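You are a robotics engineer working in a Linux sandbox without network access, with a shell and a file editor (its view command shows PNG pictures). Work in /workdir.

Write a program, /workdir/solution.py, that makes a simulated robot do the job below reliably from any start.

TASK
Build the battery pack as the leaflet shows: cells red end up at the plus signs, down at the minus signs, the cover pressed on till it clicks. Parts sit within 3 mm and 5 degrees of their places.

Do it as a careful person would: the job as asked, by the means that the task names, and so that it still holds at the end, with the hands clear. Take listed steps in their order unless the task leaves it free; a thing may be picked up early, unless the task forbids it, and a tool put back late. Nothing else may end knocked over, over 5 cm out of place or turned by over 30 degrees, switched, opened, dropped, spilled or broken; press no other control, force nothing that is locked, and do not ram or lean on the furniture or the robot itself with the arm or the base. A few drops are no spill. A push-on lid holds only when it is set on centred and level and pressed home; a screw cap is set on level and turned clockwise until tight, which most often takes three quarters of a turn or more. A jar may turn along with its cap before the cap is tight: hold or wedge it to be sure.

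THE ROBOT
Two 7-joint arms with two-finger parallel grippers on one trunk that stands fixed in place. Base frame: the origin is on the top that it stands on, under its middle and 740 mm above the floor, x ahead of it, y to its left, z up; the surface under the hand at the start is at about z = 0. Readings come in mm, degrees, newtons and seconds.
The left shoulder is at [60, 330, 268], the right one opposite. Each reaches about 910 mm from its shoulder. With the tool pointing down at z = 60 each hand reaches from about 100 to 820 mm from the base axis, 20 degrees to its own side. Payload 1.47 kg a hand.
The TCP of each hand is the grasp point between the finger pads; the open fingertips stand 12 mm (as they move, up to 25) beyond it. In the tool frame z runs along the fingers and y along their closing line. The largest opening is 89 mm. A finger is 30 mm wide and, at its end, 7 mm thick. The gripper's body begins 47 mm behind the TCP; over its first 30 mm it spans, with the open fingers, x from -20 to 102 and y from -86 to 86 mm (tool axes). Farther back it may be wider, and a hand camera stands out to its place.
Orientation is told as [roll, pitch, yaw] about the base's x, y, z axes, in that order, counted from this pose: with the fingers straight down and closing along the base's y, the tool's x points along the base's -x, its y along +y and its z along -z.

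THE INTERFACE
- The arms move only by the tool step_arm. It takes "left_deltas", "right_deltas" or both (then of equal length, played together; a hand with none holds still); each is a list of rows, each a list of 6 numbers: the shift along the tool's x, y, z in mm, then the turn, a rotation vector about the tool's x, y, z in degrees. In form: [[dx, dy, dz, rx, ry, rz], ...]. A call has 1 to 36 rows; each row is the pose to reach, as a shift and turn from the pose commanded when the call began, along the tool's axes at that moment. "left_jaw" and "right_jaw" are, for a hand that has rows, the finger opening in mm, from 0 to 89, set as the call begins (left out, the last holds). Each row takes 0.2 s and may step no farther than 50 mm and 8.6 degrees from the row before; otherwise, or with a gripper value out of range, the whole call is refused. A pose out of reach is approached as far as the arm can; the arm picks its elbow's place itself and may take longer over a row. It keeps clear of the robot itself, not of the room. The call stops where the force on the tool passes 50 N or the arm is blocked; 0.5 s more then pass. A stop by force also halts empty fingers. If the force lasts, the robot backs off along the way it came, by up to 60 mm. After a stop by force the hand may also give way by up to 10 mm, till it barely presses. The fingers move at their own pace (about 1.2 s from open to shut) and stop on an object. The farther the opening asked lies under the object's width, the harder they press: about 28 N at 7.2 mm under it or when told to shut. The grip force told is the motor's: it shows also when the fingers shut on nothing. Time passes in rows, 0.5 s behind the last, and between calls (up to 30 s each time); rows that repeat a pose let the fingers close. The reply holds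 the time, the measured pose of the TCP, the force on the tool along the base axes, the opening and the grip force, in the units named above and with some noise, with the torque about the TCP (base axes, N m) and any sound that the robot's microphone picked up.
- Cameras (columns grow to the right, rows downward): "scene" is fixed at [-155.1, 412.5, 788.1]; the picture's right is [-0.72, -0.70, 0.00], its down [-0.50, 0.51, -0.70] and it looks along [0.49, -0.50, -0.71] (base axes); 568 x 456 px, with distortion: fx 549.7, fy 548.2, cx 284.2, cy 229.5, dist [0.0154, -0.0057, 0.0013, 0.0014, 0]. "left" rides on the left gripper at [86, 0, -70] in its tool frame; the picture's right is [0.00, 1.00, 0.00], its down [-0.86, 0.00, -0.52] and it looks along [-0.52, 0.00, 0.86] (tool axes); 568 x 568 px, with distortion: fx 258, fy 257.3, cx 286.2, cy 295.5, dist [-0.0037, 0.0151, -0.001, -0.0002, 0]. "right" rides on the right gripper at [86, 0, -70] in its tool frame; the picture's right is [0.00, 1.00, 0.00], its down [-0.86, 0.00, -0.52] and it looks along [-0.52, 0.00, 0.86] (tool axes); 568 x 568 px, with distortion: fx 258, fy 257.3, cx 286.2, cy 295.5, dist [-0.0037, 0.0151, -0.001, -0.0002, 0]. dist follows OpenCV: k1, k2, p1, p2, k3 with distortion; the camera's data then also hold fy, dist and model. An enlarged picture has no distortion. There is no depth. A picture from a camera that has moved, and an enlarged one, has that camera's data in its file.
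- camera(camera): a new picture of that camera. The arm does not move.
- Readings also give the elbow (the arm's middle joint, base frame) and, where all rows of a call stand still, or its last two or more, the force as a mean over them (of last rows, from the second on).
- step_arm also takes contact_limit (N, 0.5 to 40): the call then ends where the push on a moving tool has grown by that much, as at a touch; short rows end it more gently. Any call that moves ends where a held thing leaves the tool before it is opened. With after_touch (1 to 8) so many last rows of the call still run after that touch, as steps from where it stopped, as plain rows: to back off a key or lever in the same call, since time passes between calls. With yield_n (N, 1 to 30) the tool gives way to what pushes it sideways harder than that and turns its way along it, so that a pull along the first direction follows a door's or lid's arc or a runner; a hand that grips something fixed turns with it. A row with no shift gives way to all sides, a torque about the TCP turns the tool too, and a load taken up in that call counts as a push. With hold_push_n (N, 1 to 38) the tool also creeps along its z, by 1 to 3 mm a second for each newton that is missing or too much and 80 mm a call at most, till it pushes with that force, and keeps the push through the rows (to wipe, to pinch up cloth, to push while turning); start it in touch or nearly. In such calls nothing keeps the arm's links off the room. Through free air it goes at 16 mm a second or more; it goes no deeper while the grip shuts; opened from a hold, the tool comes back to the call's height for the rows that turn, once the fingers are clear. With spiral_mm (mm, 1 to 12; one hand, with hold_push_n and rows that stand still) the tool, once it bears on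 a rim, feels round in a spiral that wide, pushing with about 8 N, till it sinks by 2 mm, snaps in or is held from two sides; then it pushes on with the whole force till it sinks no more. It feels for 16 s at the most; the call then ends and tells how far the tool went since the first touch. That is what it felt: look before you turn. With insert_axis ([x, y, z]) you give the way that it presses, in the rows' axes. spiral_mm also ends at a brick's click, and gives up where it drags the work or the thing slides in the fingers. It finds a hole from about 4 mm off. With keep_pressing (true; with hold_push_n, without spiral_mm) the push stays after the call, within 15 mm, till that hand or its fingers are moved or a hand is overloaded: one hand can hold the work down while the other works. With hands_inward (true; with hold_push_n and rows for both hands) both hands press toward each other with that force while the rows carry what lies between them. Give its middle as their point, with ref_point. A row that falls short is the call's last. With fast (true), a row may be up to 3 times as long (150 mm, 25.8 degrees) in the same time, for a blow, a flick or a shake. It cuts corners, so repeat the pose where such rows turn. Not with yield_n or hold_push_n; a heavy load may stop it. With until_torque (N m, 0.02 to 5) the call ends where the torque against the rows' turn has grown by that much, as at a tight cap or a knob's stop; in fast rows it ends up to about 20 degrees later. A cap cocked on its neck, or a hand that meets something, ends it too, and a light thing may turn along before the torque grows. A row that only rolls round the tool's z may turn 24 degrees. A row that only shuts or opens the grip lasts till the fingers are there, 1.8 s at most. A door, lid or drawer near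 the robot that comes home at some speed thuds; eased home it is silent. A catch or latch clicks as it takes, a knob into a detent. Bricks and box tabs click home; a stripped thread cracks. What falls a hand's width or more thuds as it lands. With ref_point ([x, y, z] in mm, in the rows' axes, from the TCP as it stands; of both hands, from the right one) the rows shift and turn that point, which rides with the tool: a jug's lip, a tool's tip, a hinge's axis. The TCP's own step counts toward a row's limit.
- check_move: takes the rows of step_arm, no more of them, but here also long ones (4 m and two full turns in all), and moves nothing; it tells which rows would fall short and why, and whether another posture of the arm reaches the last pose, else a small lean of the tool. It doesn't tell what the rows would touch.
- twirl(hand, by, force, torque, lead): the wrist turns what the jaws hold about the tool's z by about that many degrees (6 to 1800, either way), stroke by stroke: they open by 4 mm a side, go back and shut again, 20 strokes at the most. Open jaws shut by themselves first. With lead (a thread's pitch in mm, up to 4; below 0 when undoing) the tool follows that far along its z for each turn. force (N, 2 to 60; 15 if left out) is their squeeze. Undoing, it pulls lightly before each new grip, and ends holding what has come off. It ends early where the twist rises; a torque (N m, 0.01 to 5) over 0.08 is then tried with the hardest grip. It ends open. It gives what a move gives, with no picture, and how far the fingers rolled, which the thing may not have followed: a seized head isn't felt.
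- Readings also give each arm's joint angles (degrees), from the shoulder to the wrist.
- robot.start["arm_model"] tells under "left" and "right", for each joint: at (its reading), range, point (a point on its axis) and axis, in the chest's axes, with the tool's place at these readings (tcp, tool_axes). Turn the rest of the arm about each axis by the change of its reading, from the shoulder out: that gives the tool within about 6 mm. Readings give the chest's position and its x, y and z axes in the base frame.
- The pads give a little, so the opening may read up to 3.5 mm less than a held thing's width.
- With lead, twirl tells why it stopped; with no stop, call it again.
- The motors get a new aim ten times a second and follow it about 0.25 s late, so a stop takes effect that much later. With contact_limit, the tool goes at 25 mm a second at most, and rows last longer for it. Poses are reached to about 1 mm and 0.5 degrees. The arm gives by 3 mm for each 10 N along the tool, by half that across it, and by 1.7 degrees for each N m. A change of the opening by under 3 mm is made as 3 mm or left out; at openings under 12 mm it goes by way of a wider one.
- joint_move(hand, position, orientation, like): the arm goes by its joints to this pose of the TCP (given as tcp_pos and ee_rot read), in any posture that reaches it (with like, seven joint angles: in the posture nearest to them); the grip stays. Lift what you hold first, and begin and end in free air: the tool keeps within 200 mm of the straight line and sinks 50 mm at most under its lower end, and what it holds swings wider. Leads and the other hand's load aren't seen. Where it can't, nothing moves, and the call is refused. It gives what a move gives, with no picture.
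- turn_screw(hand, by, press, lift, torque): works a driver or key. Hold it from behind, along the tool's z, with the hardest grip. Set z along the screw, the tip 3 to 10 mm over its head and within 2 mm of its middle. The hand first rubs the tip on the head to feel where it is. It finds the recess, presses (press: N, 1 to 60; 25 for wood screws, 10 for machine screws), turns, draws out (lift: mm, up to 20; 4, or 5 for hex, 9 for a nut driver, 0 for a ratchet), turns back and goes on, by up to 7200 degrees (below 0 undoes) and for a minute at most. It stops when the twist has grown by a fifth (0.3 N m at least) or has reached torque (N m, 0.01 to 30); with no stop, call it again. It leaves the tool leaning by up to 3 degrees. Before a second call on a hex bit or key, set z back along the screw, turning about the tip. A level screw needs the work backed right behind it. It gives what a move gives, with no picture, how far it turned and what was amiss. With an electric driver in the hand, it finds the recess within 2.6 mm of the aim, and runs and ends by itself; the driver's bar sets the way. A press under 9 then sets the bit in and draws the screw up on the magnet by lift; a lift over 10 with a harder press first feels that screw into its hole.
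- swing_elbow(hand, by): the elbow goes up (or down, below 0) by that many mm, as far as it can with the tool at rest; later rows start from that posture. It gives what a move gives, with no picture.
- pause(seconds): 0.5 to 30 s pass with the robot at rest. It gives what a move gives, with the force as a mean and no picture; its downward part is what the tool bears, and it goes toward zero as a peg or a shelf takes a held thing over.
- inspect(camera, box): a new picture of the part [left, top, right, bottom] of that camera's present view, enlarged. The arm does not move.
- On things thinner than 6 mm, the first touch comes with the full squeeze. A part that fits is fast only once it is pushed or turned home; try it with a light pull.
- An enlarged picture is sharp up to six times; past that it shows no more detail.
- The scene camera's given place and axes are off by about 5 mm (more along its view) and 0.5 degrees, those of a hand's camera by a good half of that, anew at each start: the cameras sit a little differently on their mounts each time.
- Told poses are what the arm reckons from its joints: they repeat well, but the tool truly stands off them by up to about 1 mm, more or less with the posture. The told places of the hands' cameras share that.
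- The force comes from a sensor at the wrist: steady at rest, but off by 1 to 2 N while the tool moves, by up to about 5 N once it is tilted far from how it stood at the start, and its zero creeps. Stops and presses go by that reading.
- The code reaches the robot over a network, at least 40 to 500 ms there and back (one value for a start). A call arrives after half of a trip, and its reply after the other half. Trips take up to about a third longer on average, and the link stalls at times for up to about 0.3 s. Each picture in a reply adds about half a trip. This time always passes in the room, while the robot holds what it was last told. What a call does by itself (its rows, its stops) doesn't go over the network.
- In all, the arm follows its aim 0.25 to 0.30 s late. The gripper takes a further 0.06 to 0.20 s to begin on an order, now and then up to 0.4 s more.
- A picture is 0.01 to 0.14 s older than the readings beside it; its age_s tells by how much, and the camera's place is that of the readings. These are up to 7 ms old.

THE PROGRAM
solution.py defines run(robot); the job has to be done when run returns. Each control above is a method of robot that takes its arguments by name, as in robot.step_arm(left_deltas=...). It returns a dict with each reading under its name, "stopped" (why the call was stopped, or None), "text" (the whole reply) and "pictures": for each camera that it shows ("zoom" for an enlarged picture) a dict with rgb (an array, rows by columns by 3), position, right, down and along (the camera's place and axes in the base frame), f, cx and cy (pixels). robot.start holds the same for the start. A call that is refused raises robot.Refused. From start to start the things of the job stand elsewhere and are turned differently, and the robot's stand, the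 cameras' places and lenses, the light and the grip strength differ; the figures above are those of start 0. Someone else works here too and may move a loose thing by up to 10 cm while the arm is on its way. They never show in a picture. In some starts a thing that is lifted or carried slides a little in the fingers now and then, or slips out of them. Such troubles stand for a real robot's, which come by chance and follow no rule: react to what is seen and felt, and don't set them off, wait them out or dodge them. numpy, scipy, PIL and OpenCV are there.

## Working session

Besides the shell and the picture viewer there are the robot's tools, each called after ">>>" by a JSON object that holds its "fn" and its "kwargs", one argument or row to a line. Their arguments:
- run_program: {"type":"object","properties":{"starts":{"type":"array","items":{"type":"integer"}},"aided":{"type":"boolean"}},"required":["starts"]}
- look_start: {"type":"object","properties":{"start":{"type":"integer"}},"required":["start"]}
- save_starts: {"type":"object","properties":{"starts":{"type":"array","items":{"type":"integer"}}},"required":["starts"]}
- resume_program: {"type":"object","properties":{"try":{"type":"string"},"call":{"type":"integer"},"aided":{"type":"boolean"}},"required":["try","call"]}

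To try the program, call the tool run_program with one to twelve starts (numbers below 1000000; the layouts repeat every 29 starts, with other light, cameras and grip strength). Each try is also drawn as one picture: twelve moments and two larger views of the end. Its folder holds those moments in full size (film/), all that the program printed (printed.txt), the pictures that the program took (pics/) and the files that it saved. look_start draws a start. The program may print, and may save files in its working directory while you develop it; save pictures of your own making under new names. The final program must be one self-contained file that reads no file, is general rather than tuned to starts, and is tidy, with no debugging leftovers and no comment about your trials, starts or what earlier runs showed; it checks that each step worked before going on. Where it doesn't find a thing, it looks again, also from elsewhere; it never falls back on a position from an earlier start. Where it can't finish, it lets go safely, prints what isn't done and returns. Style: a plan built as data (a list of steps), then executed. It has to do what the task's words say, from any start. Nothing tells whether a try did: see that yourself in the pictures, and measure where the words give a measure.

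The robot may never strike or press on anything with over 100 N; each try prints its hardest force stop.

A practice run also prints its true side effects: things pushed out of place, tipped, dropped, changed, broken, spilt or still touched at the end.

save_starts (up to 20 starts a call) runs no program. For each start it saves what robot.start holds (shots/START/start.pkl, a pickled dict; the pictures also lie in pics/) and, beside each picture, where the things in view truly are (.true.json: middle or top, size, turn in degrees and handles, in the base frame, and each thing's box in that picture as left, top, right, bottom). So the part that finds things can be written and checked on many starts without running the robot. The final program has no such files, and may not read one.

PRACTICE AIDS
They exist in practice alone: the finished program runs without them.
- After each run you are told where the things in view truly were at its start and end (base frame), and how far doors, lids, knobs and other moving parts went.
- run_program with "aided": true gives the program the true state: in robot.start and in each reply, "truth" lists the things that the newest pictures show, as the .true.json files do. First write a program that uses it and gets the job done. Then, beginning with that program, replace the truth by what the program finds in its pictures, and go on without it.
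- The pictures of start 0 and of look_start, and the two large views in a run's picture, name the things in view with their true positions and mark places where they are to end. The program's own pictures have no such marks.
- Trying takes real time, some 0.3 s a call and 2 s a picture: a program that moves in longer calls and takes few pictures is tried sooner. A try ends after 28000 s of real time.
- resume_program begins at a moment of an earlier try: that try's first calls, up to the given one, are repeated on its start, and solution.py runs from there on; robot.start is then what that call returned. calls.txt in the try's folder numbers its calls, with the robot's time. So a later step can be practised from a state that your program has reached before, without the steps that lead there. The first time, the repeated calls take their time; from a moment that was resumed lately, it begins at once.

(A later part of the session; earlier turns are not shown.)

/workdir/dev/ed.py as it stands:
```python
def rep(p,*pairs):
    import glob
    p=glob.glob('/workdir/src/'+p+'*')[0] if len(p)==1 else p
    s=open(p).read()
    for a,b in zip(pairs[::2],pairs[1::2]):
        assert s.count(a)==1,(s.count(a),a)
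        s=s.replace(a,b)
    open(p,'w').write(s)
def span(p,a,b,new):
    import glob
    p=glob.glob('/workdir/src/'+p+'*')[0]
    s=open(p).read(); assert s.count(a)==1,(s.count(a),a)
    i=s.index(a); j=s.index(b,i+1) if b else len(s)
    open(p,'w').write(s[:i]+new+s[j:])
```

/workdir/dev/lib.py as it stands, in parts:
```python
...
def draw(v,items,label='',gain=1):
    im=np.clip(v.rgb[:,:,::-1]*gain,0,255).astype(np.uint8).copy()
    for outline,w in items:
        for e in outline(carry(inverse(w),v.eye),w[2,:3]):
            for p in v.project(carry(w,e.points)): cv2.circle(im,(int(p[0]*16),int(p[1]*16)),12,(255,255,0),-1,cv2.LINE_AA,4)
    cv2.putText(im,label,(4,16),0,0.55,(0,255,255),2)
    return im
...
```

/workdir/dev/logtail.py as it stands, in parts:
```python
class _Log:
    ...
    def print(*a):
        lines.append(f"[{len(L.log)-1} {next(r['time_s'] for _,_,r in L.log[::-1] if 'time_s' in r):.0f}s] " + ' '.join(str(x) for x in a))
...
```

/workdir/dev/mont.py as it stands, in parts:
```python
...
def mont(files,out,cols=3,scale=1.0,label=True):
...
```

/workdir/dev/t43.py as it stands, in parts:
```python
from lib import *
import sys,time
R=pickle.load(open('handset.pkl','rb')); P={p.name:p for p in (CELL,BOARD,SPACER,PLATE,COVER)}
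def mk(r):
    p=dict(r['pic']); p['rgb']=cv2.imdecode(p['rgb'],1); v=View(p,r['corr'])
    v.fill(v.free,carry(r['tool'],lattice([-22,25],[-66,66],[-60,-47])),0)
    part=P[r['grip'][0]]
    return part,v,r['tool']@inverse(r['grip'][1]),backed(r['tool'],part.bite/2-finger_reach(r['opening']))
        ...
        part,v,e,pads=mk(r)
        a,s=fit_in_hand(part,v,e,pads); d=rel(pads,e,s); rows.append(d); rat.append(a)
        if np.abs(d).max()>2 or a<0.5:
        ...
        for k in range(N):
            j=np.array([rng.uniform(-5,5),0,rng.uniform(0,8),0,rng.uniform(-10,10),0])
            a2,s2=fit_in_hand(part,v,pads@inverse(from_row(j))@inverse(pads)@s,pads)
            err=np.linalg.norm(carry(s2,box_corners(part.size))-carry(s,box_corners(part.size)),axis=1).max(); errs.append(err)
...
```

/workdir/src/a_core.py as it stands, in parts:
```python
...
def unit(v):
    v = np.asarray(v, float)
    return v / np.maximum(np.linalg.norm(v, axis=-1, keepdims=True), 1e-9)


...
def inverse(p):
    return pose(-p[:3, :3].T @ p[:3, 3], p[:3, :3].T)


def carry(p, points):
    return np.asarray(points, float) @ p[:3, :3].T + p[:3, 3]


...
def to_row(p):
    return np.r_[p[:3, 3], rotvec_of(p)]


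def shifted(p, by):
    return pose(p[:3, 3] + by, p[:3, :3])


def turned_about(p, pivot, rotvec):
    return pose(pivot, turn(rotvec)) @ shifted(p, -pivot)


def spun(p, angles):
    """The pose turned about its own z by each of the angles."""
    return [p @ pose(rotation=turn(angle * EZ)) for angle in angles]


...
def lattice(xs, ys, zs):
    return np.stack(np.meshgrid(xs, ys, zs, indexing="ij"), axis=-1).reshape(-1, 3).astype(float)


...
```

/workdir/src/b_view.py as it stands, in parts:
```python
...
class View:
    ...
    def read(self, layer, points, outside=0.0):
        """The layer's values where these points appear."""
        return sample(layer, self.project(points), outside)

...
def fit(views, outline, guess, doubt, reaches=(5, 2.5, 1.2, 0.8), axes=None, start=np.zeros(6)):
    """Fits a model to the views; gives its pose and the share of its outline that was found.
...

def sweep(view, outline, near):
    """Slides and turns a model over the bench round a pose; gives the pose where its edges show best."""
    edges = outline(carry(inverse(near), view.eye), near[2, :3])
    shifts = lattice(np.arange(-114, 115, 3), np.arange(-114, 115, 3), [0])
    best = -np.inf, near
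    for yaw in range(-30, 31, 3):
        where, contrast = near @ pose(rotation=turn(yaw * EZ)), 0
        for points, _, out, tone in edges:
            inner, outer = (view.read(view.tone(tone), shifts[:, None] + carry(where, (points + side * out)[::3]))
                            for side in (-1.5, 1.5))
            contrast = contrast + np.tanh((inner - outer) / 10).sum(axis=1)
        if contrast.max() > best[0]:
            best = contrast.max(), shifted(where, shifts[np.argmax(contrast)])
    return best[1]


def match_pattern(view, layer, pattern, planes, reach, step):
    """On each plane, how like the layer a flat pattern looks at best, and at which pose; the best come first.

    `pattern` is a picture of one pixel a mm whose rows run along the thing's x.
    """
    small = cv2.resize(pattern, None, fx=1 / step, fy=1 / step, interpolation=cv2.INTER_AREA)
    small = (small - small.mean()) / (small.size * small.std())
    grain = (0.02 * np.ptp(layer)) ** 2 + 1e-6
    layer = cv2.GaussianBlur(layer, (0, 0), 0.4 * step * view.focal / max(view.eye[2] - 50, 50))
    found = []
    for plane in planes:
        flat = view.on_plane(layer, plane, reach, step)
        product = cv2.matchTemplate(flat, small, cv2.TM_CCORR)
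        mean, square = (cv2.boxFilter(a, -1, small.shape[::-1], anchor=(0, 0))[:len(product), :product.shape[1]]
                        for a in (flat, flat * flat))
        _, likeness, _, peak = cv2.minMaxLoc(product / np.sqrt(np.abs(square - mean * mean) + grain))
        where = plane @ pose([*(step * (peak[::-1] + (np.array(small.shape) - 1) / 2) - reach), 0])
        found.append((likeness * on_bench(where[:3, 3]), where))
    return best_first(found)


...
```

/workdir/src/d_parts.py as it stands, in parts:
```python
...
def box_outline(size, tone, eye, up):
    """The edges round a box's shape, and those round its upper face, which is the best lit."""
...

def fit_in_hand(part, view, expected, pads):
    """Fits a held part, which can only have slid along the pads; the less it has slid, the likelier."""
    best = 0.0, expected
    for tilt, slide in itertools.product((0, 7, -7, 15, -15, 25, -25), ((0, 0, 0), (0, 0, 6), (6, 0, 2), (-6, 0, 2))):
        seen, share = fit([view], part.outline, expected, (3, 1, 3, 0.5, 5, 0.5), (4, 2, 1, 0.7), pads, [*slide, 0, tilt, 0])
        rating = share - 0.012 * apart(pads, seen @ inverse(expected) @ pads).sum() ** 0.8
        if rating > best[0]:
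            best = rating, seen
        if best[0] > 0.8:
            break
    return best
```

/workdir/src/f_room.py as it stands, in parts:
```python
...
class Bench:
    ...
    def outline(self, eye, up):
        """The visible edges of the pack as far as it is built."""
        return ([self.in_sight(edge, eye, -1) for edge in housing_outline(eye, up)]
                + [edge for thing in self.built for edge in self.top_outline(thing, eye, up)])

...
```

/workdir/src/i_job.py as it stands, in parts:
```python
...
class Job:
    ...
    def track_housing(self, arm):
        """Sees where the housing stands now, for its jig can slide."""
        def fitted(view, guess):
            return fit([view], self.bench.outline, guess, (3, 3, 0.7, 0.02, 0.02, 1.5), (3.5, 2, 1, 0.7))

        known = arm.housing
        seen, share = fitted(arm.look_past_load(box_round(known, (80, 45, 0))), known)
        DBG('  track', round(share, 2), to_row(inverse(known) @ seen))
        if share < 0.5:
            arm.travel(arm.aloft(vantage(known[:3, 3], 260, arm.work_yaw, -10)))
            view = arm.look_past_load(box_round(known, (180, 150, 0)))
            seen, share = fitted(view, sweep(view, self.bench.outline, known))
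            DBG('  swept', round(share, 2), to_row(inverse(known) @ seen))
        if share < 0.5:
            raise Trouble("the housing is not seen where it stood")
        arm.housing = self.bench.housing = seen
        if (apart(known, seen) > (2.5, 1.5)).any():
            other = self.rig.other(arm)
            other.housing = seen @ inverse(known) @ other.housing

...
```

View /workdir/view/a.png

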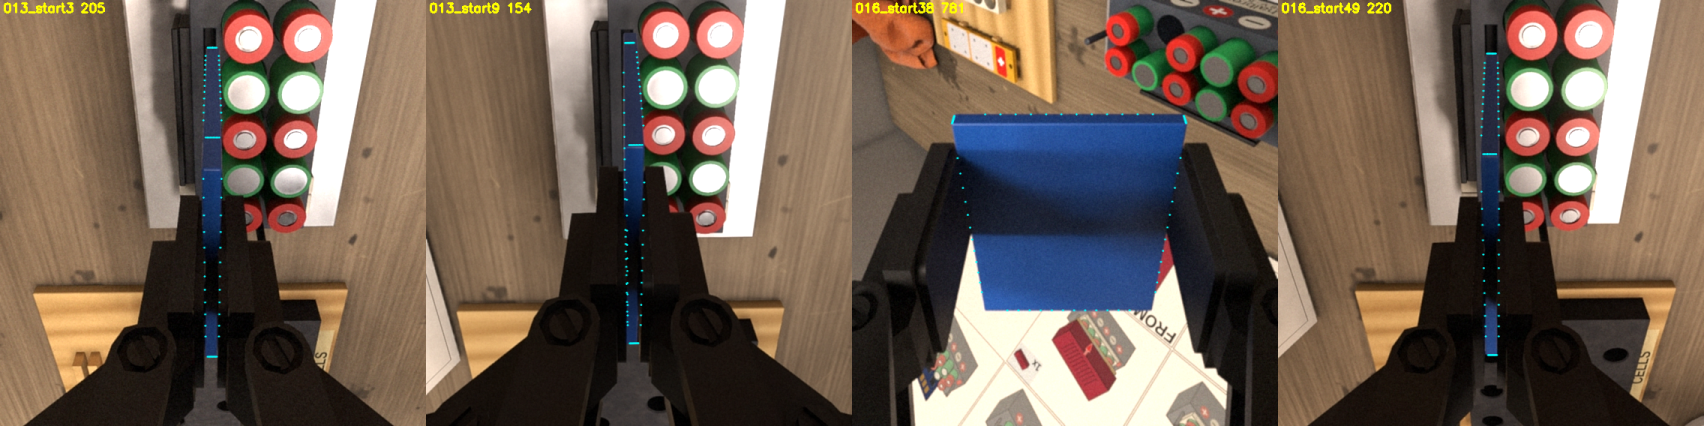

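```bash
cd /workdir/dev && export OMP_NUM_THREADS=1 && cat ed.py && python3 - <<'E'
from ed import *
span('b','def sweep(','def match_pattern(','''def sweep(view, outline, poses, shifts, blur):
    """Tries a model at each pose with each shift; gives how well its edges show, up to 1, and all the places tried."""
    contrasts = []
    for where in poses:
        contrasts.append(np.zeros(len(shifts)))
        for points, _, out, tone in outline(carry(inverse(where), view.eye), where[2, :3]):
            layer = np.where(view.free > 0, view.tone(tone), np.nan)
            inner, outer = (view.read(layer, shifts[:, None] + carry(where, (points + side * out)[1::3]), np.nan)
                            for side in (-blur, blur))
            contrasts[-1] += np.nansum(np.tanh((inner - outer) / 10), axis=1)
    places = np.repeat(poses, len(shifts), axis=0)
    places[:, :3, 3] += np.tile(shifts, (len(poses), 1))
    contrasts = np.concatenate(contrasts) - np.median(contrasts)
    return contrasts / max(contrasts.max(), 1), places


''')
E
grep -n "def match_pattern" ../src/b_view.py
```

```text
def rep(p,*pairs):
    import glob
    p=glob.glob('/workdir/src/'+p+'*')[0] if len(p)==1 else p
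    s=open(p).read()
    for a,b in zip(pairs[::2],pairs[1::2]):
        assert s.count(a)==1,(s.count(a),a)
        s=s.replace(a,b)
    open(p,'w').write(s)
def span(p,a,b,new):
    import glob
    p=glob.glob('/workdir/src/'+p+'*')[0]
    s=open(p).read(); assert s.count(a)==1,(s.count(a),a)
    i=s.index(a); j=s.index(b,i+1) if b else len(s)
    open(p,'w').write(s[:i]+new+s[j:])
213:def match_pattern(view, layer, pattern, planes, reach, step):
```

```bash
cd /workdir/dev && export OMP_NUM_THREADS=1 && python3 - <<'E'
from ed import *
span('b','def sweep(','def match_pattern(','''def sweep(view, outline, poses, shifts, blur, costs=0):
    """Tries a model at each pose with each shift; gives the place where its edges show best, less the costs."""
    layer = functools.cache(lambda tone: np.where(view.free > 0, view.tone(tone), np.nan))
    contrast = np.zeros((len(poses), len(shifts)))
    for total, where in zip(contrast, poses):
        for points, _, out, tone in outline(carry(inverse(where), view.eye), where[2, :3]):
            inner, outer = (view.read(layer(tone), shifts[:, None] + carry(where, (points + side * out)[1::3]), np.nan)
                            for side in (-blur, blur))
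            total += np.nansum(np.tanh((inner - outer) / 10), axis=1)
    merit = contrast - costs * (contrast.max() - np.median(contrast))
    row, column = np.unravel_index(np.argmax(merit), merit.shape)
    return shifted(poses[row], shifts[column])


''')
span('d','def fit_in_hand(',None,'''def fit_in_hand(part, view, expected, pads):
    """Fits a held part, which can only have slid along the pads; the less it has slid, the likelier."""
    def fitted(start):
        return fit([view], part.outline, expected, (2, 1, 3, 0.5, 4, 0.5), (2, 1, 0.7), pads,
                   to_row(inverse(pads) @ start @ inverse(expected) @ pads))

    near, _ = fitted(expected)
    tilts, slides = np.arange(-30, 31, 1.5), lattice(range(-10, 11), [0], range(-10, 17))
    poses = [turned_about(near, pads[:3, 3], tilt * pads[:3, 1]) for tilt in tilts]
    costs = K * np.hypot(tilts[:, None], np.linalg.norm(slides, axis=1)) ** 0.5
    return fitted(sweep(view, part.outline, poses, slides @ pads[:3, :3].T, BL, costs))


''')
rep('i','''            seen, share = fitted(view, sweep(view, self.bench.outline, known))''','''            shifts = lattice(range(-114, 115, 3), range(-114, 115, 3), [0])
            seen, share = fitted(view, sweep(view, self.bench.outline, spun(known, range(-30, 31, 3)), shifts, 1.5))''')
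s=open('t43.py').read()
s=s.replace('a,s=fit_in','s,a=fit_in').replace('a2,s2=fit_in','s2,a2=fit_in').replace('import sys,time','import sys,time,os,lib\nlib.K=float(os.environ.get("K",0.04)); lib.BL=float(os.environ.get("BL",0.8))')
open('t43.py','w').write(s)
E
python3 t43.py board,cover,plate,spacer,cell 1 8 v
```

```text
013_start3 205 board 0.87 [-0.4 -0.5 -5.1 -0.2  7.3  0.3] | was  0.69
   pert 013_start3 205 [-4.7  6.   0.8] 0.87 0.49 [ 5.1 -3.2 -0.1]
013_start9 154 board 0.83 [-0.9 -0.8 -6.2 -0.6 12.4 -0.1] | was  0.56
   pert 013_start9 154 [-1.7  6.3 -3.9] 0.83 0.51 [ 1.1 -4.3  5.3]
   pert 015_start4 170 [-4.6  4.2 -0.8] 0.91 0.58 [ 3.7 -4.2  2.8]
   pert 015_start5 165 [-4.4  5.1  7.1] 0.94 0.77 [ 2.8 -5.8 -1.2]
   pert 015_start9 190 [-3.5  6.6  3.7] 0.92 0.64 [ 3.1 -7.1 -1.3]
016_start38 781 board 0.96 [-0.5 -0.5  1.1 -0.1  3.9 -0. ] | was  1.0 
   pert 016_start40 223 [-2.5  6.1 -5.8] 0.86 0.63 [ 2.7 -3.1  2. ]
016_start49 220 board 0.86 [-0.9 -0.3 -0.5  0.   3.2  0.1] | was  0.83
   pert 016_start49 220 [-4.9  2.1 -1.6] 0.86 0.59 [ 3.9 -4.   2.2]
   pert 017_start114 175 [-3.9  1.6 -4.3] 0.91 0.72 [ 2.5 -2.7  1.8]
board 47 rating [0.69 0.86 0.9 ] mean [ 0.34 -0.12 -0.36  0.03 -0.43 -0.01] p90 [0.78 0.79 1.1  0.2  1.05 0.36] pert [0.1 0.3 6.7 8.4] t 0.14
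016_start38 863 cover 0.9 [ 1.8 -0.4  4.6  0.1 -2.5  0.2] | was  0.99
016_start41 278 cover 0.0 [ 0.  0.  0.  0.  0. -0.] | was  0.0 
   pert 016_start54 525 [-4.2  7.7  0.8] 0.89 0.79 [ 1.3 -5.   0.3]
   pert 017_start107 243 [0.7 1.3 9. ] 1.0 0.39 [-0.3 -0.9 -9. ]
017_start95 230 cover 0.85 [-0.1 -0.5  3.3 -0.1 -0.1  0.2] | was  0.84
cover 37 rating [0.72 0.86 0.89] mean [ 0.07  0.    0.1  -0.02 -0.78 -0.  ] p90 [0.55 0.83 0.77 0.1  1.12 0.23] pert [0.1 0.3 1.6 3.1] t 0.13
013_start1 177 plate 0.95 [ 0.2 -0.8  2.1  0.1 -0.5  0.1] | was  1.0 
016_start29 330 plate 0.95 [ 7.5 -0.3 -9.2  0.3  2.6  0.6] | was  0.43
plate 38 rating [0.88 0.91 0.94] mean [-0.19 -0.11  0.26  0.03 -0.49  0.02] p90 [0.51 0.74 0.55 0.15 0.68 0.38] pert [0.4 0.9 1.  1.1] t 0.34
013_start3 219 spacer 0.2 [-1.1 -0.   4.5  0.1 -1.9  0.1] | was  0.27
016_start49 267 spacer 0.93 [-0.1  0.2 -0.2 -0.   2.7 -0. ] | was  0.93
017_start108 194 spacer 0.91 [ 0.1 -0.6  3.  -0.  -0.  -0. ] | was  0.91
017_start98 220 spacer 1.0 [ 0.4  0.5  2.6 -0.  -0.3  0.4] | was  1.0 
spacer 40 rating [0.82 0.91 0.93] mean [ 0.03  0.03  0.07 -0.    0.02 -0.03] p90 [0.42 0.62 0.55 0.14 0.34 0.35] pert [0.1 0.1 0.2 0.2] t 0.39
   pert 012_start3 103 [-4.8  2.3  5.6] 0.79 0.69 [ 4.1 -3.5 -2.3]
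   pert 013_start3 166 [-4.7  1.3  5. ] 0.81 0.8 [ 3.1 -2.6 -1.9]
   pert 013_start9 110 [-4.2  2.5 -4.9] 0.81 0.78 [ 2.7 -2.3 -1.6]
   pert 015_start18 176 [-0.2  3.8  7.4] 0.69 0.69 [ 2.4 -2.  -1.5]
   pert 015_start19 132 [-3.6  3.4  0.7] 0.85 0.79 [ 2.7 -2.3 -1.7]
   pert 016_start30 58 [-4.3  0.7  6.7] 0.88 0.66 [ 2.9 -2.4 -1.7]
   pert 017_start100 129 [-1.3  4.5  8.1] 0.84 0.8 [ 2.3 -1.9 -1.3]
   pert 017_start108 47 [-4.   4.2  7.1] 0.91 0.7 [ 3.9 -3.1 -2.4]
   pert 017_start110 127 [ 2.6  1.3 -6. ] 0.77 0.78 [-2.3  2.   1.4]
   pert 017_start95 126 [ 0.1  6.3 10. ] 0.71 0.7 [ 2.5 -2.1 -1.5]
cell 58 rating [0.71 0.77 0.84] mean [-0.09 -0.15  0.08  0.   -0.67  0.  ] p90 [0.81 0.67 0.62 0.6  1.08 0.06] pert [0.9 2.2 3.6 4.2] t 0.15
```

View /workdir/view/a.png

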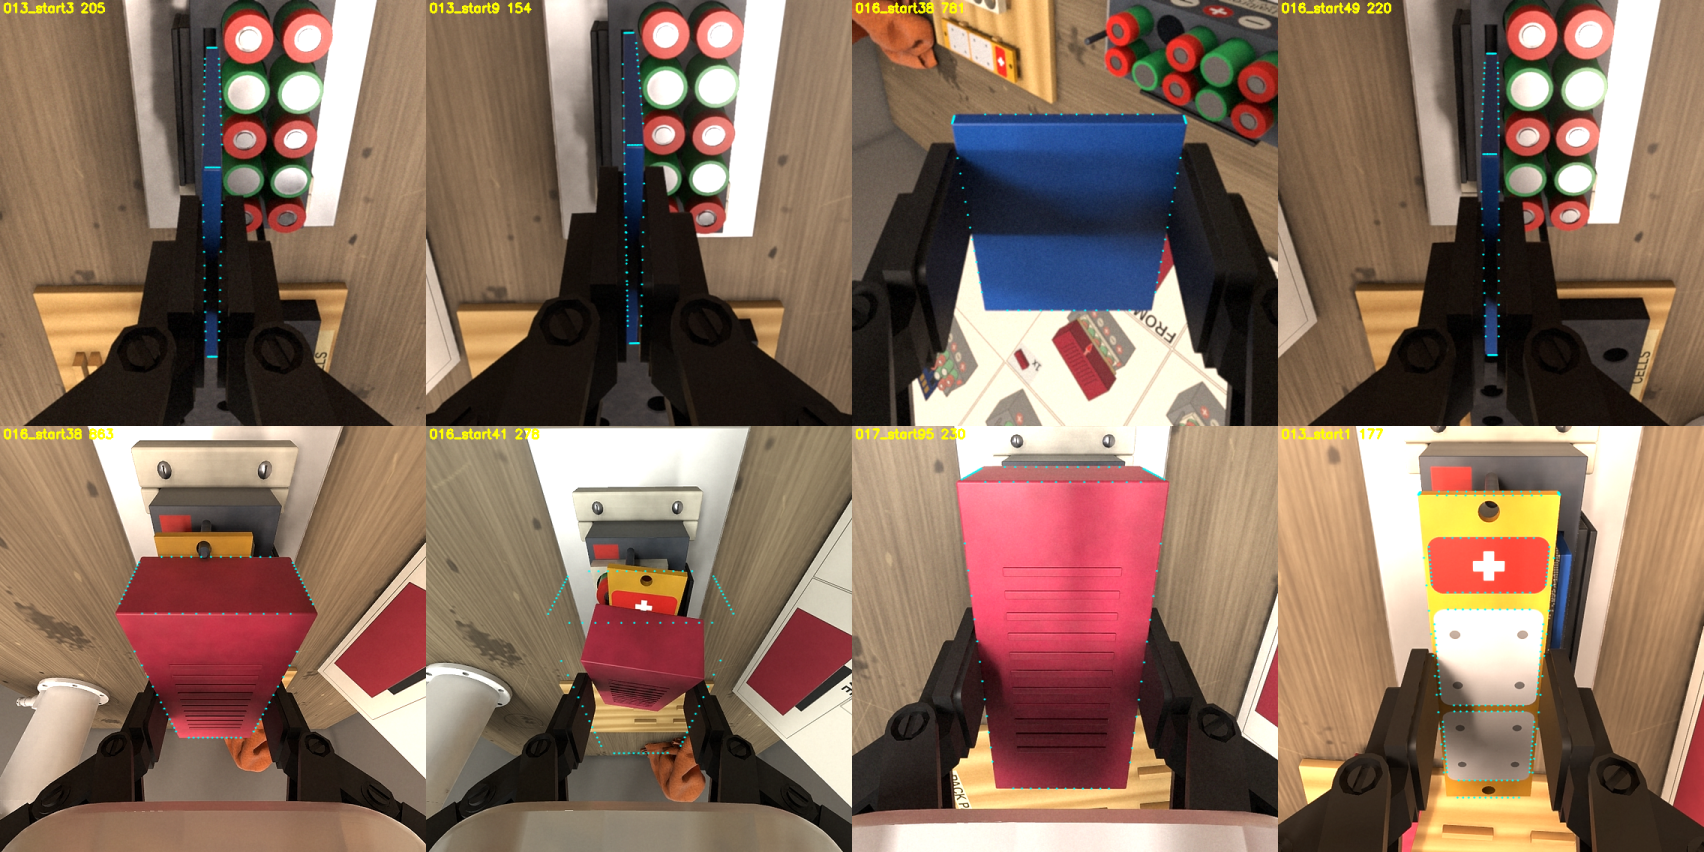

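```bash
cd /workdir/dev && export OMP_NUM_THREADS=1 && python3 - <<'E'
from ed import *
rep('d','(2, 1, 3, 0.5, 4, 0.5), (2, 1, 0.7), pads,','(1.5, 1, 4, 0.5, 4, 0.5), (3, 2, 1, 0.7), pads,','np.linalg.norm(slides, axis=1)','np.linalg.norm(slides * [2, 0, 1], axis=1)')
s=open('t43.py').read()
s=s.replace('rng.uniform(-5,5)','rng.normal(0,1.3)').replace('rng.uniform(-10,10)','rng.normal(0,4)')
open('t43.py','w').write(s)
E
for p in "0.04 0.8" "0.025 0.8" "0.025 1.2" "0.04 1.2" "0.025 1.6"; do set -- $p; echo "== $p"; K=$1 BL=$2 python3 t43.py board,cover,cell 2 8 | grep -v "016_start38\|016_start41 278\|017_start95 230" | cut -c1-175; done
```

```text
== 0.04 0.8
013_start3 205 board 0.87 [-0.4 -0.5 -5.1 -0.2  7.3  0.3] | was  0.69
013_start9 154 board 0.62 [ 1.8 -0.8 -3.8 -0.4  6.7 -0. ] | was  0.56
016_start49 220 board 0.86 [-0.9 -0.3 -0.5  0.   3.2  0.1] | was  0.83
board 47 rating [0.67 0.86 0.91] mean [ 0.35 -0.12 -0.35  0.03 -0.43 -0.01] p90 [0.89 0.79 1.1  0.21 1.09 0.36] pert [0.1 0.2 1.6 5.6] t 0.15
cover 37 rating [0.73 0.87 0.9 ] mean [ 0.07  0.    0.1  -0.02 -0.78  0.  ] p90 [0.6  0.83 0.7  0.1  1.15 0.23] pert [0.1 0.2 0.5 0.6] t 0.13
cell 58 rating [0.71 0.78 0.84] mean [-0.08 -0.15  0.1  -0.   -0.68  0.  ] p90 [0.68 0.67 0.61 0.59 1.05 0.06] pert [0.4 1.1 2.1 2.7] t 0.15
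== 0.025 0.8
013_start3 205 board 0.87 [-0.4 -0.5 -5.1 -0.2  7.3  0.3] | was  0.69
013_start9 154 board 0.62 [ 1.8 -0.8 -3.8 -0.4  6.7 -0. ] | was  0.56
016_start49 220 board 0.86 [-0.9 -0.3 -0.5  0.   3.2  0.1] | was  0.83
board 47 rating [0.66 0.86 0.91] mean [ 0.35 -0.12 -0.35  0.03 -0.43 -0.01] p90 [0.89 0.79 1.1  0.21 1.09 0.36] pert [0.1 0.2 1.6 6.2] t 0.15
cover 37 rating [0.73 0.87 0.9 ] mean [ 0.07  0.    0.09 -0.02 -0.78  0.  ] p90 [0.6  0.83 0.7  0.1  1.15 0.23] pert [0.1 0.2 0.5 0.6] t 0.13
cell 58 rating [0.71 0.78 0.84] mean [-0.08 -0.15  0.1  -0.   -0.68  0.  ] p90 [0.68 0.67 0.61 0.59 1.05 0.06] pert [0.4 1.1 2.2 2.7] t 0.16
== 0.025 1.2
013_start3 205 board 0.87 [-0.4 -0.5 -5.1 -0.2  7.3  0.3] | was  0.69
016_start49 220 board 0.86 [-0.9 -0.3 -0.5  0.   3.2  0.1] | was  0.83
board 47 rating [0.66 0.86 0.91] mean [ 0.34 -0.12 -0.34  0.03 -0.43 -0.01] p90 [0.79 0.77 1.01 0.21 0.99 0.36] pert [0.1 0.2 2.2 6.2] t 0.15
017_start108 227 cover 0.75 [-1.  -0.  -1.4 -0.  -6.1  0.1] | was  0.85
cover 37 rating [0.74 0.87 0.9 ] mean [ 0.07  0.    0.05 -0.02 -0.78  0.  ] p90 [0.81 0.83 0.87 0.1  1.16 0.23] pert [0.1 0.2 0.5 0.8] t 0.13
cell 58 rating [0.71 0.78 0.84] mean [-0.08 -0.15  0.1  -0.   -0.68  0.  ] p90 [0.68 0.67 0.61 0.59 1.05 0.06] pert [0.4 1.1 1.9 2.7] t 0.16
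== 0.04 1.2
013_start3 205 board 0.87 [-0.4 -0.5 -5.1 -0.2  7.3  0.3] | was  0.69
016_start49 220 board 0.86 [-0.9 -0.3 -0.5  0.   3.2  0.1] | was  0.83
board 47 rating [0.66 0.86 0.91] mean [ 0.34 -0.12 -0.34  0.03 -0.43 -0.01] p90 [0.79 0.77 1.01 0.21 0.99 0.36] pert [0.1 0.2 2.2 6.2] t 0.15
017_start108 227 cover 0.75 [-1.  -0.  -1.4 -0.  -6.1  0.1] | was  0.85
cover 37 rating [0.74 0.87 0.9 ] mean [ 0.07  0.    0.05 -0.02 -0.78  0.  ] p90 [0.81 0.83 0.87 0.1  1.16 0.23] pert [0.1 0.2 0.5 0.8] t 0.14
cell 58 rating [0.71 0.78 0.84] mean [-0.08 -0.15  0.1  -0.   -0.68  0.  ] p90 [0.68 0.67 0.61 0.59 1.05 0.06] pert [0.4 1.1 1.9 2.7] t 0.18
== 0.025 1.6
013_start3 205 board 0.87 [-0.4 -0.5 -5.1 -0.2  7.3  0.3] | was  0.69
013_start9 154 board 0.62 [ 1.8 -0.8 -3.8 -0.4  6.7 -0. ] | was  0.56
016_start49 220 board 0.86 [-0.9 -0.3 -0.5  0.   3.2  0.1] | was  0.83
board 47 rating [0.67 0.86 0.91] mean [ 0.35 -0.12 -0.35  0.03 -0.43 -0.01] p90 [0.89 0.79 1.1  0.21 1.09 0.36] pert [0.1 0.2 4.4 7.3] t 0.18
cover 37 rating [0.73 0.87 0.9 ] mean [ 0.07  0.    0.09 -0.02 -0.78  0.  ] p90 [0.6  0.83 0.7  0.1  1.14 0.23] pert [0.1 0.2 0.6 1.8] t 0.15
017_start97 104 cell 0.48 [-0.2  0.4 -0.8 -0.1  0.6 -0. ] | was  0.68
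cell 58 rating [0.71 0.78 0.84] mean [-0.1  -0.15  0.08 -0.   -0.68  0.  ] p90 [0.68 0.67 0.64 0.59 1.05 0.04] pert [0.4 1.1 1.9 2.7] t 0.16
```

```bash
cd /workdir/dev && export OMP_NUM_THREADS=1 && cat > t44.py <<'E'
from t43 import *
lib.BL=0.8
for name,tones in (('cover',('red','light')),('board',('blue','light'))):
  out=[]
  for r in [r for r in R if name in r['grip'][0]]:
    part,v,e,pads=mk(r); s,a=fit_in_hand(part,v,e,pads)
    if a<0.5: continue
    eye=carry(inverse(s),v.eye)
    for ed in box_outline(part.size,tones[0],eye,s[2,:3]):
        if np.abs(ed.out[0]).max()>0.99 and abs(ed.out[0][0])>0.9:
            out.append([unit(eye-ed.points[5])@ed.out[0]]+[np.median(v.read(v.tone(t),carry(s,ed.points-0.8*ed.out))-v.read(v.tone(t),carry(s,ed.points+0.8*ed.out))) for t in tones])
  print(name,' '.join(f'{a:.2f}:{b:.0f}/{c:.0f}' for a,b,c in sorted(out)))
E
python3 t44.py
```

```text
cover 0.01:51/9 0.03:55/2 0.09:43/21 0.09:57/25 0.10:35/23 0.11:53/23 0.15:45/31 0.18:35/25 0.22:25/22 0.24:32/28 0.25:24/34 0.25:35/33 0.26:32/32 0.26:29/24 0.27:30/31 0.27:25/26 0.27:22/26 0.28:28/29 0.28:25/30 0.29:24/37 0.29:27/44 0.35:16/39 0.43:16/60 0.53:16/44 0.61:12/42 0.62:13/39 0.66:19/38 0.75:3/-0 0.92:4/-13 0.94:3/-16 0.97:2/-15
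board 0.15:26/36 0.17:28/29 0.36:35/22 0.38:29/23 0.45:17/28 0.47:30/18 0.47:17/26 0.47:18/22 0.47:24/16 0.48:22/27 0.48:19/24 0.48:0/0 0.48:29/6 0.48:35/21 0.48:21/30 0.48:26/25 0.49:18/19 0.49:26/18 0.49:27/17 0.49:20/20 0.49:16/21 0.49:19/24 0.49:25/47 0.50:32/11 0.50:19/28 0.50:21/11 0.50:19/29 0.50:22/20 0.50:23/10 0.51:29/21 0.51:14/24 0.51:11/6 0.51:16/21 0.52:15/31 0.52:20/20 0.53:23/44 0.59:15/17 0.66:20/29 0.85:8/-15
```

```bash
cd /workdir/dev && export OMP_NUM_THREADS=1 && python3 - <<'E'
from ed import *
span('b','def sweep(','def match_pattern(','''def sweep(view, outline, poses, shifts, blur, costs=0):
    """Tries a model at each pose with each shift; gives the place where its edges show best, less the costs."""
    def contrasts(where):
        for points, _, out, tone in outline(carry(inverse(where), view.eye), where[2, :3]):
            inner, outer = (view.read(layer(tone), shifts[:, None] + carry(where, (points + side * out)[::2]), np.nan)
                            for side in (-blur, blur))
            yield np.nan_to_num(np.tanh((inner - outer) / 10))

    layer = functools.cache(lambda tone: np.where(view.free > 0, view.tone(tone), np.nan))
    merit = np.array([np.hstack(list(contrasts(where))).mean(axis=1) for where in poses])
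    row, column = np.unravel_index(np.argmax(merit - costs * (merit.max() - np.median(merit))), merit.shape)
    return shifted(poses[row], shifts[column])


''')
E
for p in "0.03 0.8" "0.03 1.2" "0.015 1.0"; do set -- $p; echo "== $p"; K=$1 BL=$2 python3 t43.py board,cover 2 8 v | grep -v "016_start38\|016_start41 278\|017_start95 230" | cut -c1-175; done
```

```text
== 0.03 0.8
013_start3 205 board 0.87 [-0.4 -0.5 -5.1 -0.2  7.3  0.3] | was  0.69
013_start9 154 board 0.62 [ 1.8 -0.8 -3.8 -0.4  6.7 -0. ] | was  0.56
   pert 013_start9 154 [-3.5  5.8 -0.7] 0.62 0.71 [ 2.  -6.2  8. ]
   pert 013_start9 154 [-0.5  1.3  0.9] 0.62 0.87 [-2.2 -2.2  5.8]
   pert 016_start31 194 [ 2.   5.8 -9.9] 0.87 0.87 [-3.   0.4  5.3]
   pert 016_start42 252 [ 3.7  6.8 -4.6] 0.88 0.72 [-2.4 -3.   7.2]
016_start49 220 board 0.86 [-0.9 -0.3 -0.5  0.   3.2  0.1] | was  0.83
   pert 017_start98 180 [ 4.   0.9 -2.9] 0.74 0.63 [-2.3  2.5 -1.8]
board 47 rating [0.67 0.86 0.91] mean [ 0.35 -0.12 -0.35  0.03 -0.43 -0.01] p90 [0.89 0.79 1.1  0.21 1.09 0.36] pert [0.1 0.2 0.5 3.4] t 0.2
   pert 017_start108 227 [1.8 1.3 1.4] 0.74 0.74 [-1.1  0.2 -4.9]
cover 37 rating [0.73 0.87 0.9 ] mean [ 0.07  0.    0.09 -0.02 -0.78  0.  ] p90 [0.6  0.83 0.7  0.1  1.15 0.23] pert [0.1 0.2 0.5 0.6] t 0.17
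== 0.03 1.2
013_start3 205 board 0.87 [-0.4 -0.5 -5.1 -0.2  7.3  0.3] | was  0.69
013_start9 154 board 0.62 [ 1.8 -0.8 -3.8 -0.4  6.7 -0. ] | was  0.56
   pert 013_start9 154 [-3.5  5.8 -0.7] 0.62 0.71 [ 2.  -6.2  8. ]
   pert 013_start9 154 [-0.5  1.3  0.9] 0.62 0.87 [-2.2 -2.2  5.8]
   pert 016_start31 194 [ 2.   5.8 -9.9] 0.87 0.79 [-3.5  0.4  6.3]
   pert 016_start31 194 [ 0.8  2.9 -4. ] 0.87 0.81 [-2.1  0.4  3.6]
   pert 016_start39 234 [-1.5  3.1 -8.6] 0.91 0.76 [ 1.5 -1.6  1.1]
   pert 016_start42 237 [-2.2  7.8 -2.3] 0.99 0.59 [-0.5 -1.7  3.7]
   pert 016_start42 252 [ 3.7  6.8 -4.6] 0.88 0.72 [-2.4 -3.1  7.4]
016_start49 220 board 0.86 [-0.9 -0.3 -0.5  0.   3.2  0.1] | was  0.83
   pert 016_start54 198 [-2.1  4.5  0.7] 0.63 0.52 [ 1.9 -3.8 -0.6]
   pert 017_start98 180 [-0.8  7.4 -9.8] 0.74 0.62 [ 1.2 -2.1  2.1]
   pert 017_start98 180 [ 4.   0.9 -2.9] 0.74 0.52 [-3.5  0.3  3.1]
board 47 rating [0.67 0.86 0.91] mean [ 0.35 -0.12 -0.35  0.03 -0.43 -0.01] p90 [0.89 0.79 1.1  0.21 1.09 0.36] pert [0.1 0.2 3.  4.7] t 0.2
016_start42 555 cover 0.49 [ 2.4  0.   6.   0.1  6.8 -0.1] | was  0.85
   pert 016_start42 555 [-3.   5.8 -4.8] 0.49 0.54 [ 2.  -1.7  2.4]
017_start108 227 cover 0.75 [-1.  -0.  -1.4 -0.  -6.1  0.1] | was  0.85
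   pert 017_start108 227 [1.8 1.3 1.4] 0.75 0.75 [-1.8  7.7  0. ]
   pert 017_start108 227 [-0.6  6.1  3.5] 0.75 0.41 [ 0.4 -4.5 -4.1]
   pert 017_start110 225 [ 2.8  4.4 -1.1] 0.69 0.79 [-0.7  1.9 -1.7]
cover 37 rating [0.65 0.87 0.9 ] mean [ 0.11  0.    0.09 -0.02 -0.78  0.  ] p90 [0.93 0.83 1.2  0.1  1.33 0.23] pert [0.1 0.2 0.6 3.2] t 0.18
== 0.015 1.0
013_start3 205 board 0.87 [-0.4 -0.5 -5.1 -0.2  7.3  0.3] | was  0.69
013_start9 154 board 0.62 [ 1.8 -0.8 -3.8 -0.4  6.7 -0. ] | was  0.56
   pert 013_start9 154 [-3.5  5.8 -0.7] 0.62 0.71 [ 2.  -6.2  8. ]
   pert 013_start9 154 [-0.5  1.3  0.9] 0.62 0.87 [-2.2 -2.2  5.8]
   pert 016_start31 194 [ 2.   5.8 -9.9] 0.87 0.87 [-3.   0.4  5.3]
   pert 016_start31 194 [ 0.8  2.9 -4. ] 0.87 0.81 [-2.1  0.4  3.6]
   pert 016_start37 269 [-1.1  7.3 -3.8] 0.87 0.69 [ 1.5 -1.3  3. ]
   pert 016_start39 234 [-1.5  3.1 -8.6] 0.91 0.76 [ 1.5 -1.6  1.1]
   pert 016_start42 237 [-2.2  7.8 -2.3] 0.99 0.59 [-0.5 -1.7  3.7]
   pert 016_start42 252 [ 3.7  6.8 -4.6] 0.88 0.71 [-2.4 -3.   7.2]
016_start49 220 board 0.86 [-0.9 -0.3 -0.5  0.   3.2  0.1] | was  0.83
   pert 016_start54 198 [-2.1  4.5  0.7] 0.63 0.64 [ 1.8 -3.4 -0.5]
   pert 017_start98 180 [ 4.   0.9 -2.9] 0.74 0.52 [-3.5  0.3  3.1]
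board 47 rating [0.67 0.86 0.91] mean [ 0.35 -0.12 -0.35  0.03 -0.43 -0.01] p90 [0.89 0.79 1.1  0.21 1.09 0.36] pert [0.1 0.2 3.1 5.1] t 0.2
016_start37 377 cover 0.43 [ 2.2 -0.4  7.3 -0.1 10.2 -0.1] | was  0.84
   pert 016_start37 377 [1.3 1.6 2.2] 0.43 0.44 [ 1.6  1.1 -1.5]
   pert 016_start37 377 [ 0.2  4.9 -0. ] 0.43 0.46 [ 2.1 -0.2 -1. ]
016_start42 555 cover 0.48 [ 2.5  0.   5.8  0.2  6.9 -0.1] | was  0.85
   pert 016_start42 555 [-3.   5.8 -4.8] 0.48 0.55 [ 2.  -1.6  2.3]
   pert 017_start108 227 [1.8 1.3 1.4] 0.74 0.74 [-1.1  0.2 -4.9]
cover 37 rating [0.47 0.87 0.9 ] mean [ 0.11  0.    0.14 -0.02 -0.78  0.  ] p90 [1.13 0.83 2.2  0.11 1.33 0.22] pert [0.1 0.1 0.6 3. ] t 0.18
```

```bash
cd /workdir/dev && export OMP_NUM_THREADS=1 && cat > t45.py <<'E'
from t43 import *
ims=[]
for a in sys.argv[1:]:
    run,i=a.split(':'); r=next(r for r in R if r['run']==run and r['i']==int(i))
    part,v,e,pads=mk(r); s,sh=fit_in_hand(part,v,e,pads)
    v.rgb=v.rgb+(1-v.free)[...,None]*np.array([0,45,0])
    ims.append(draw(v,[(part.outline,s)],f'{a} {sh:.2f}',1.2))
mont(ims,'/workdir/view/a.png',3,0.85)
E
K=0.03 BL=0.8 python3 t45.py 016_start37:377 016_start42:555 017_start108:227 017_start110:225 016_start54:198 017_start98:180
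```

```text
(no output)
```

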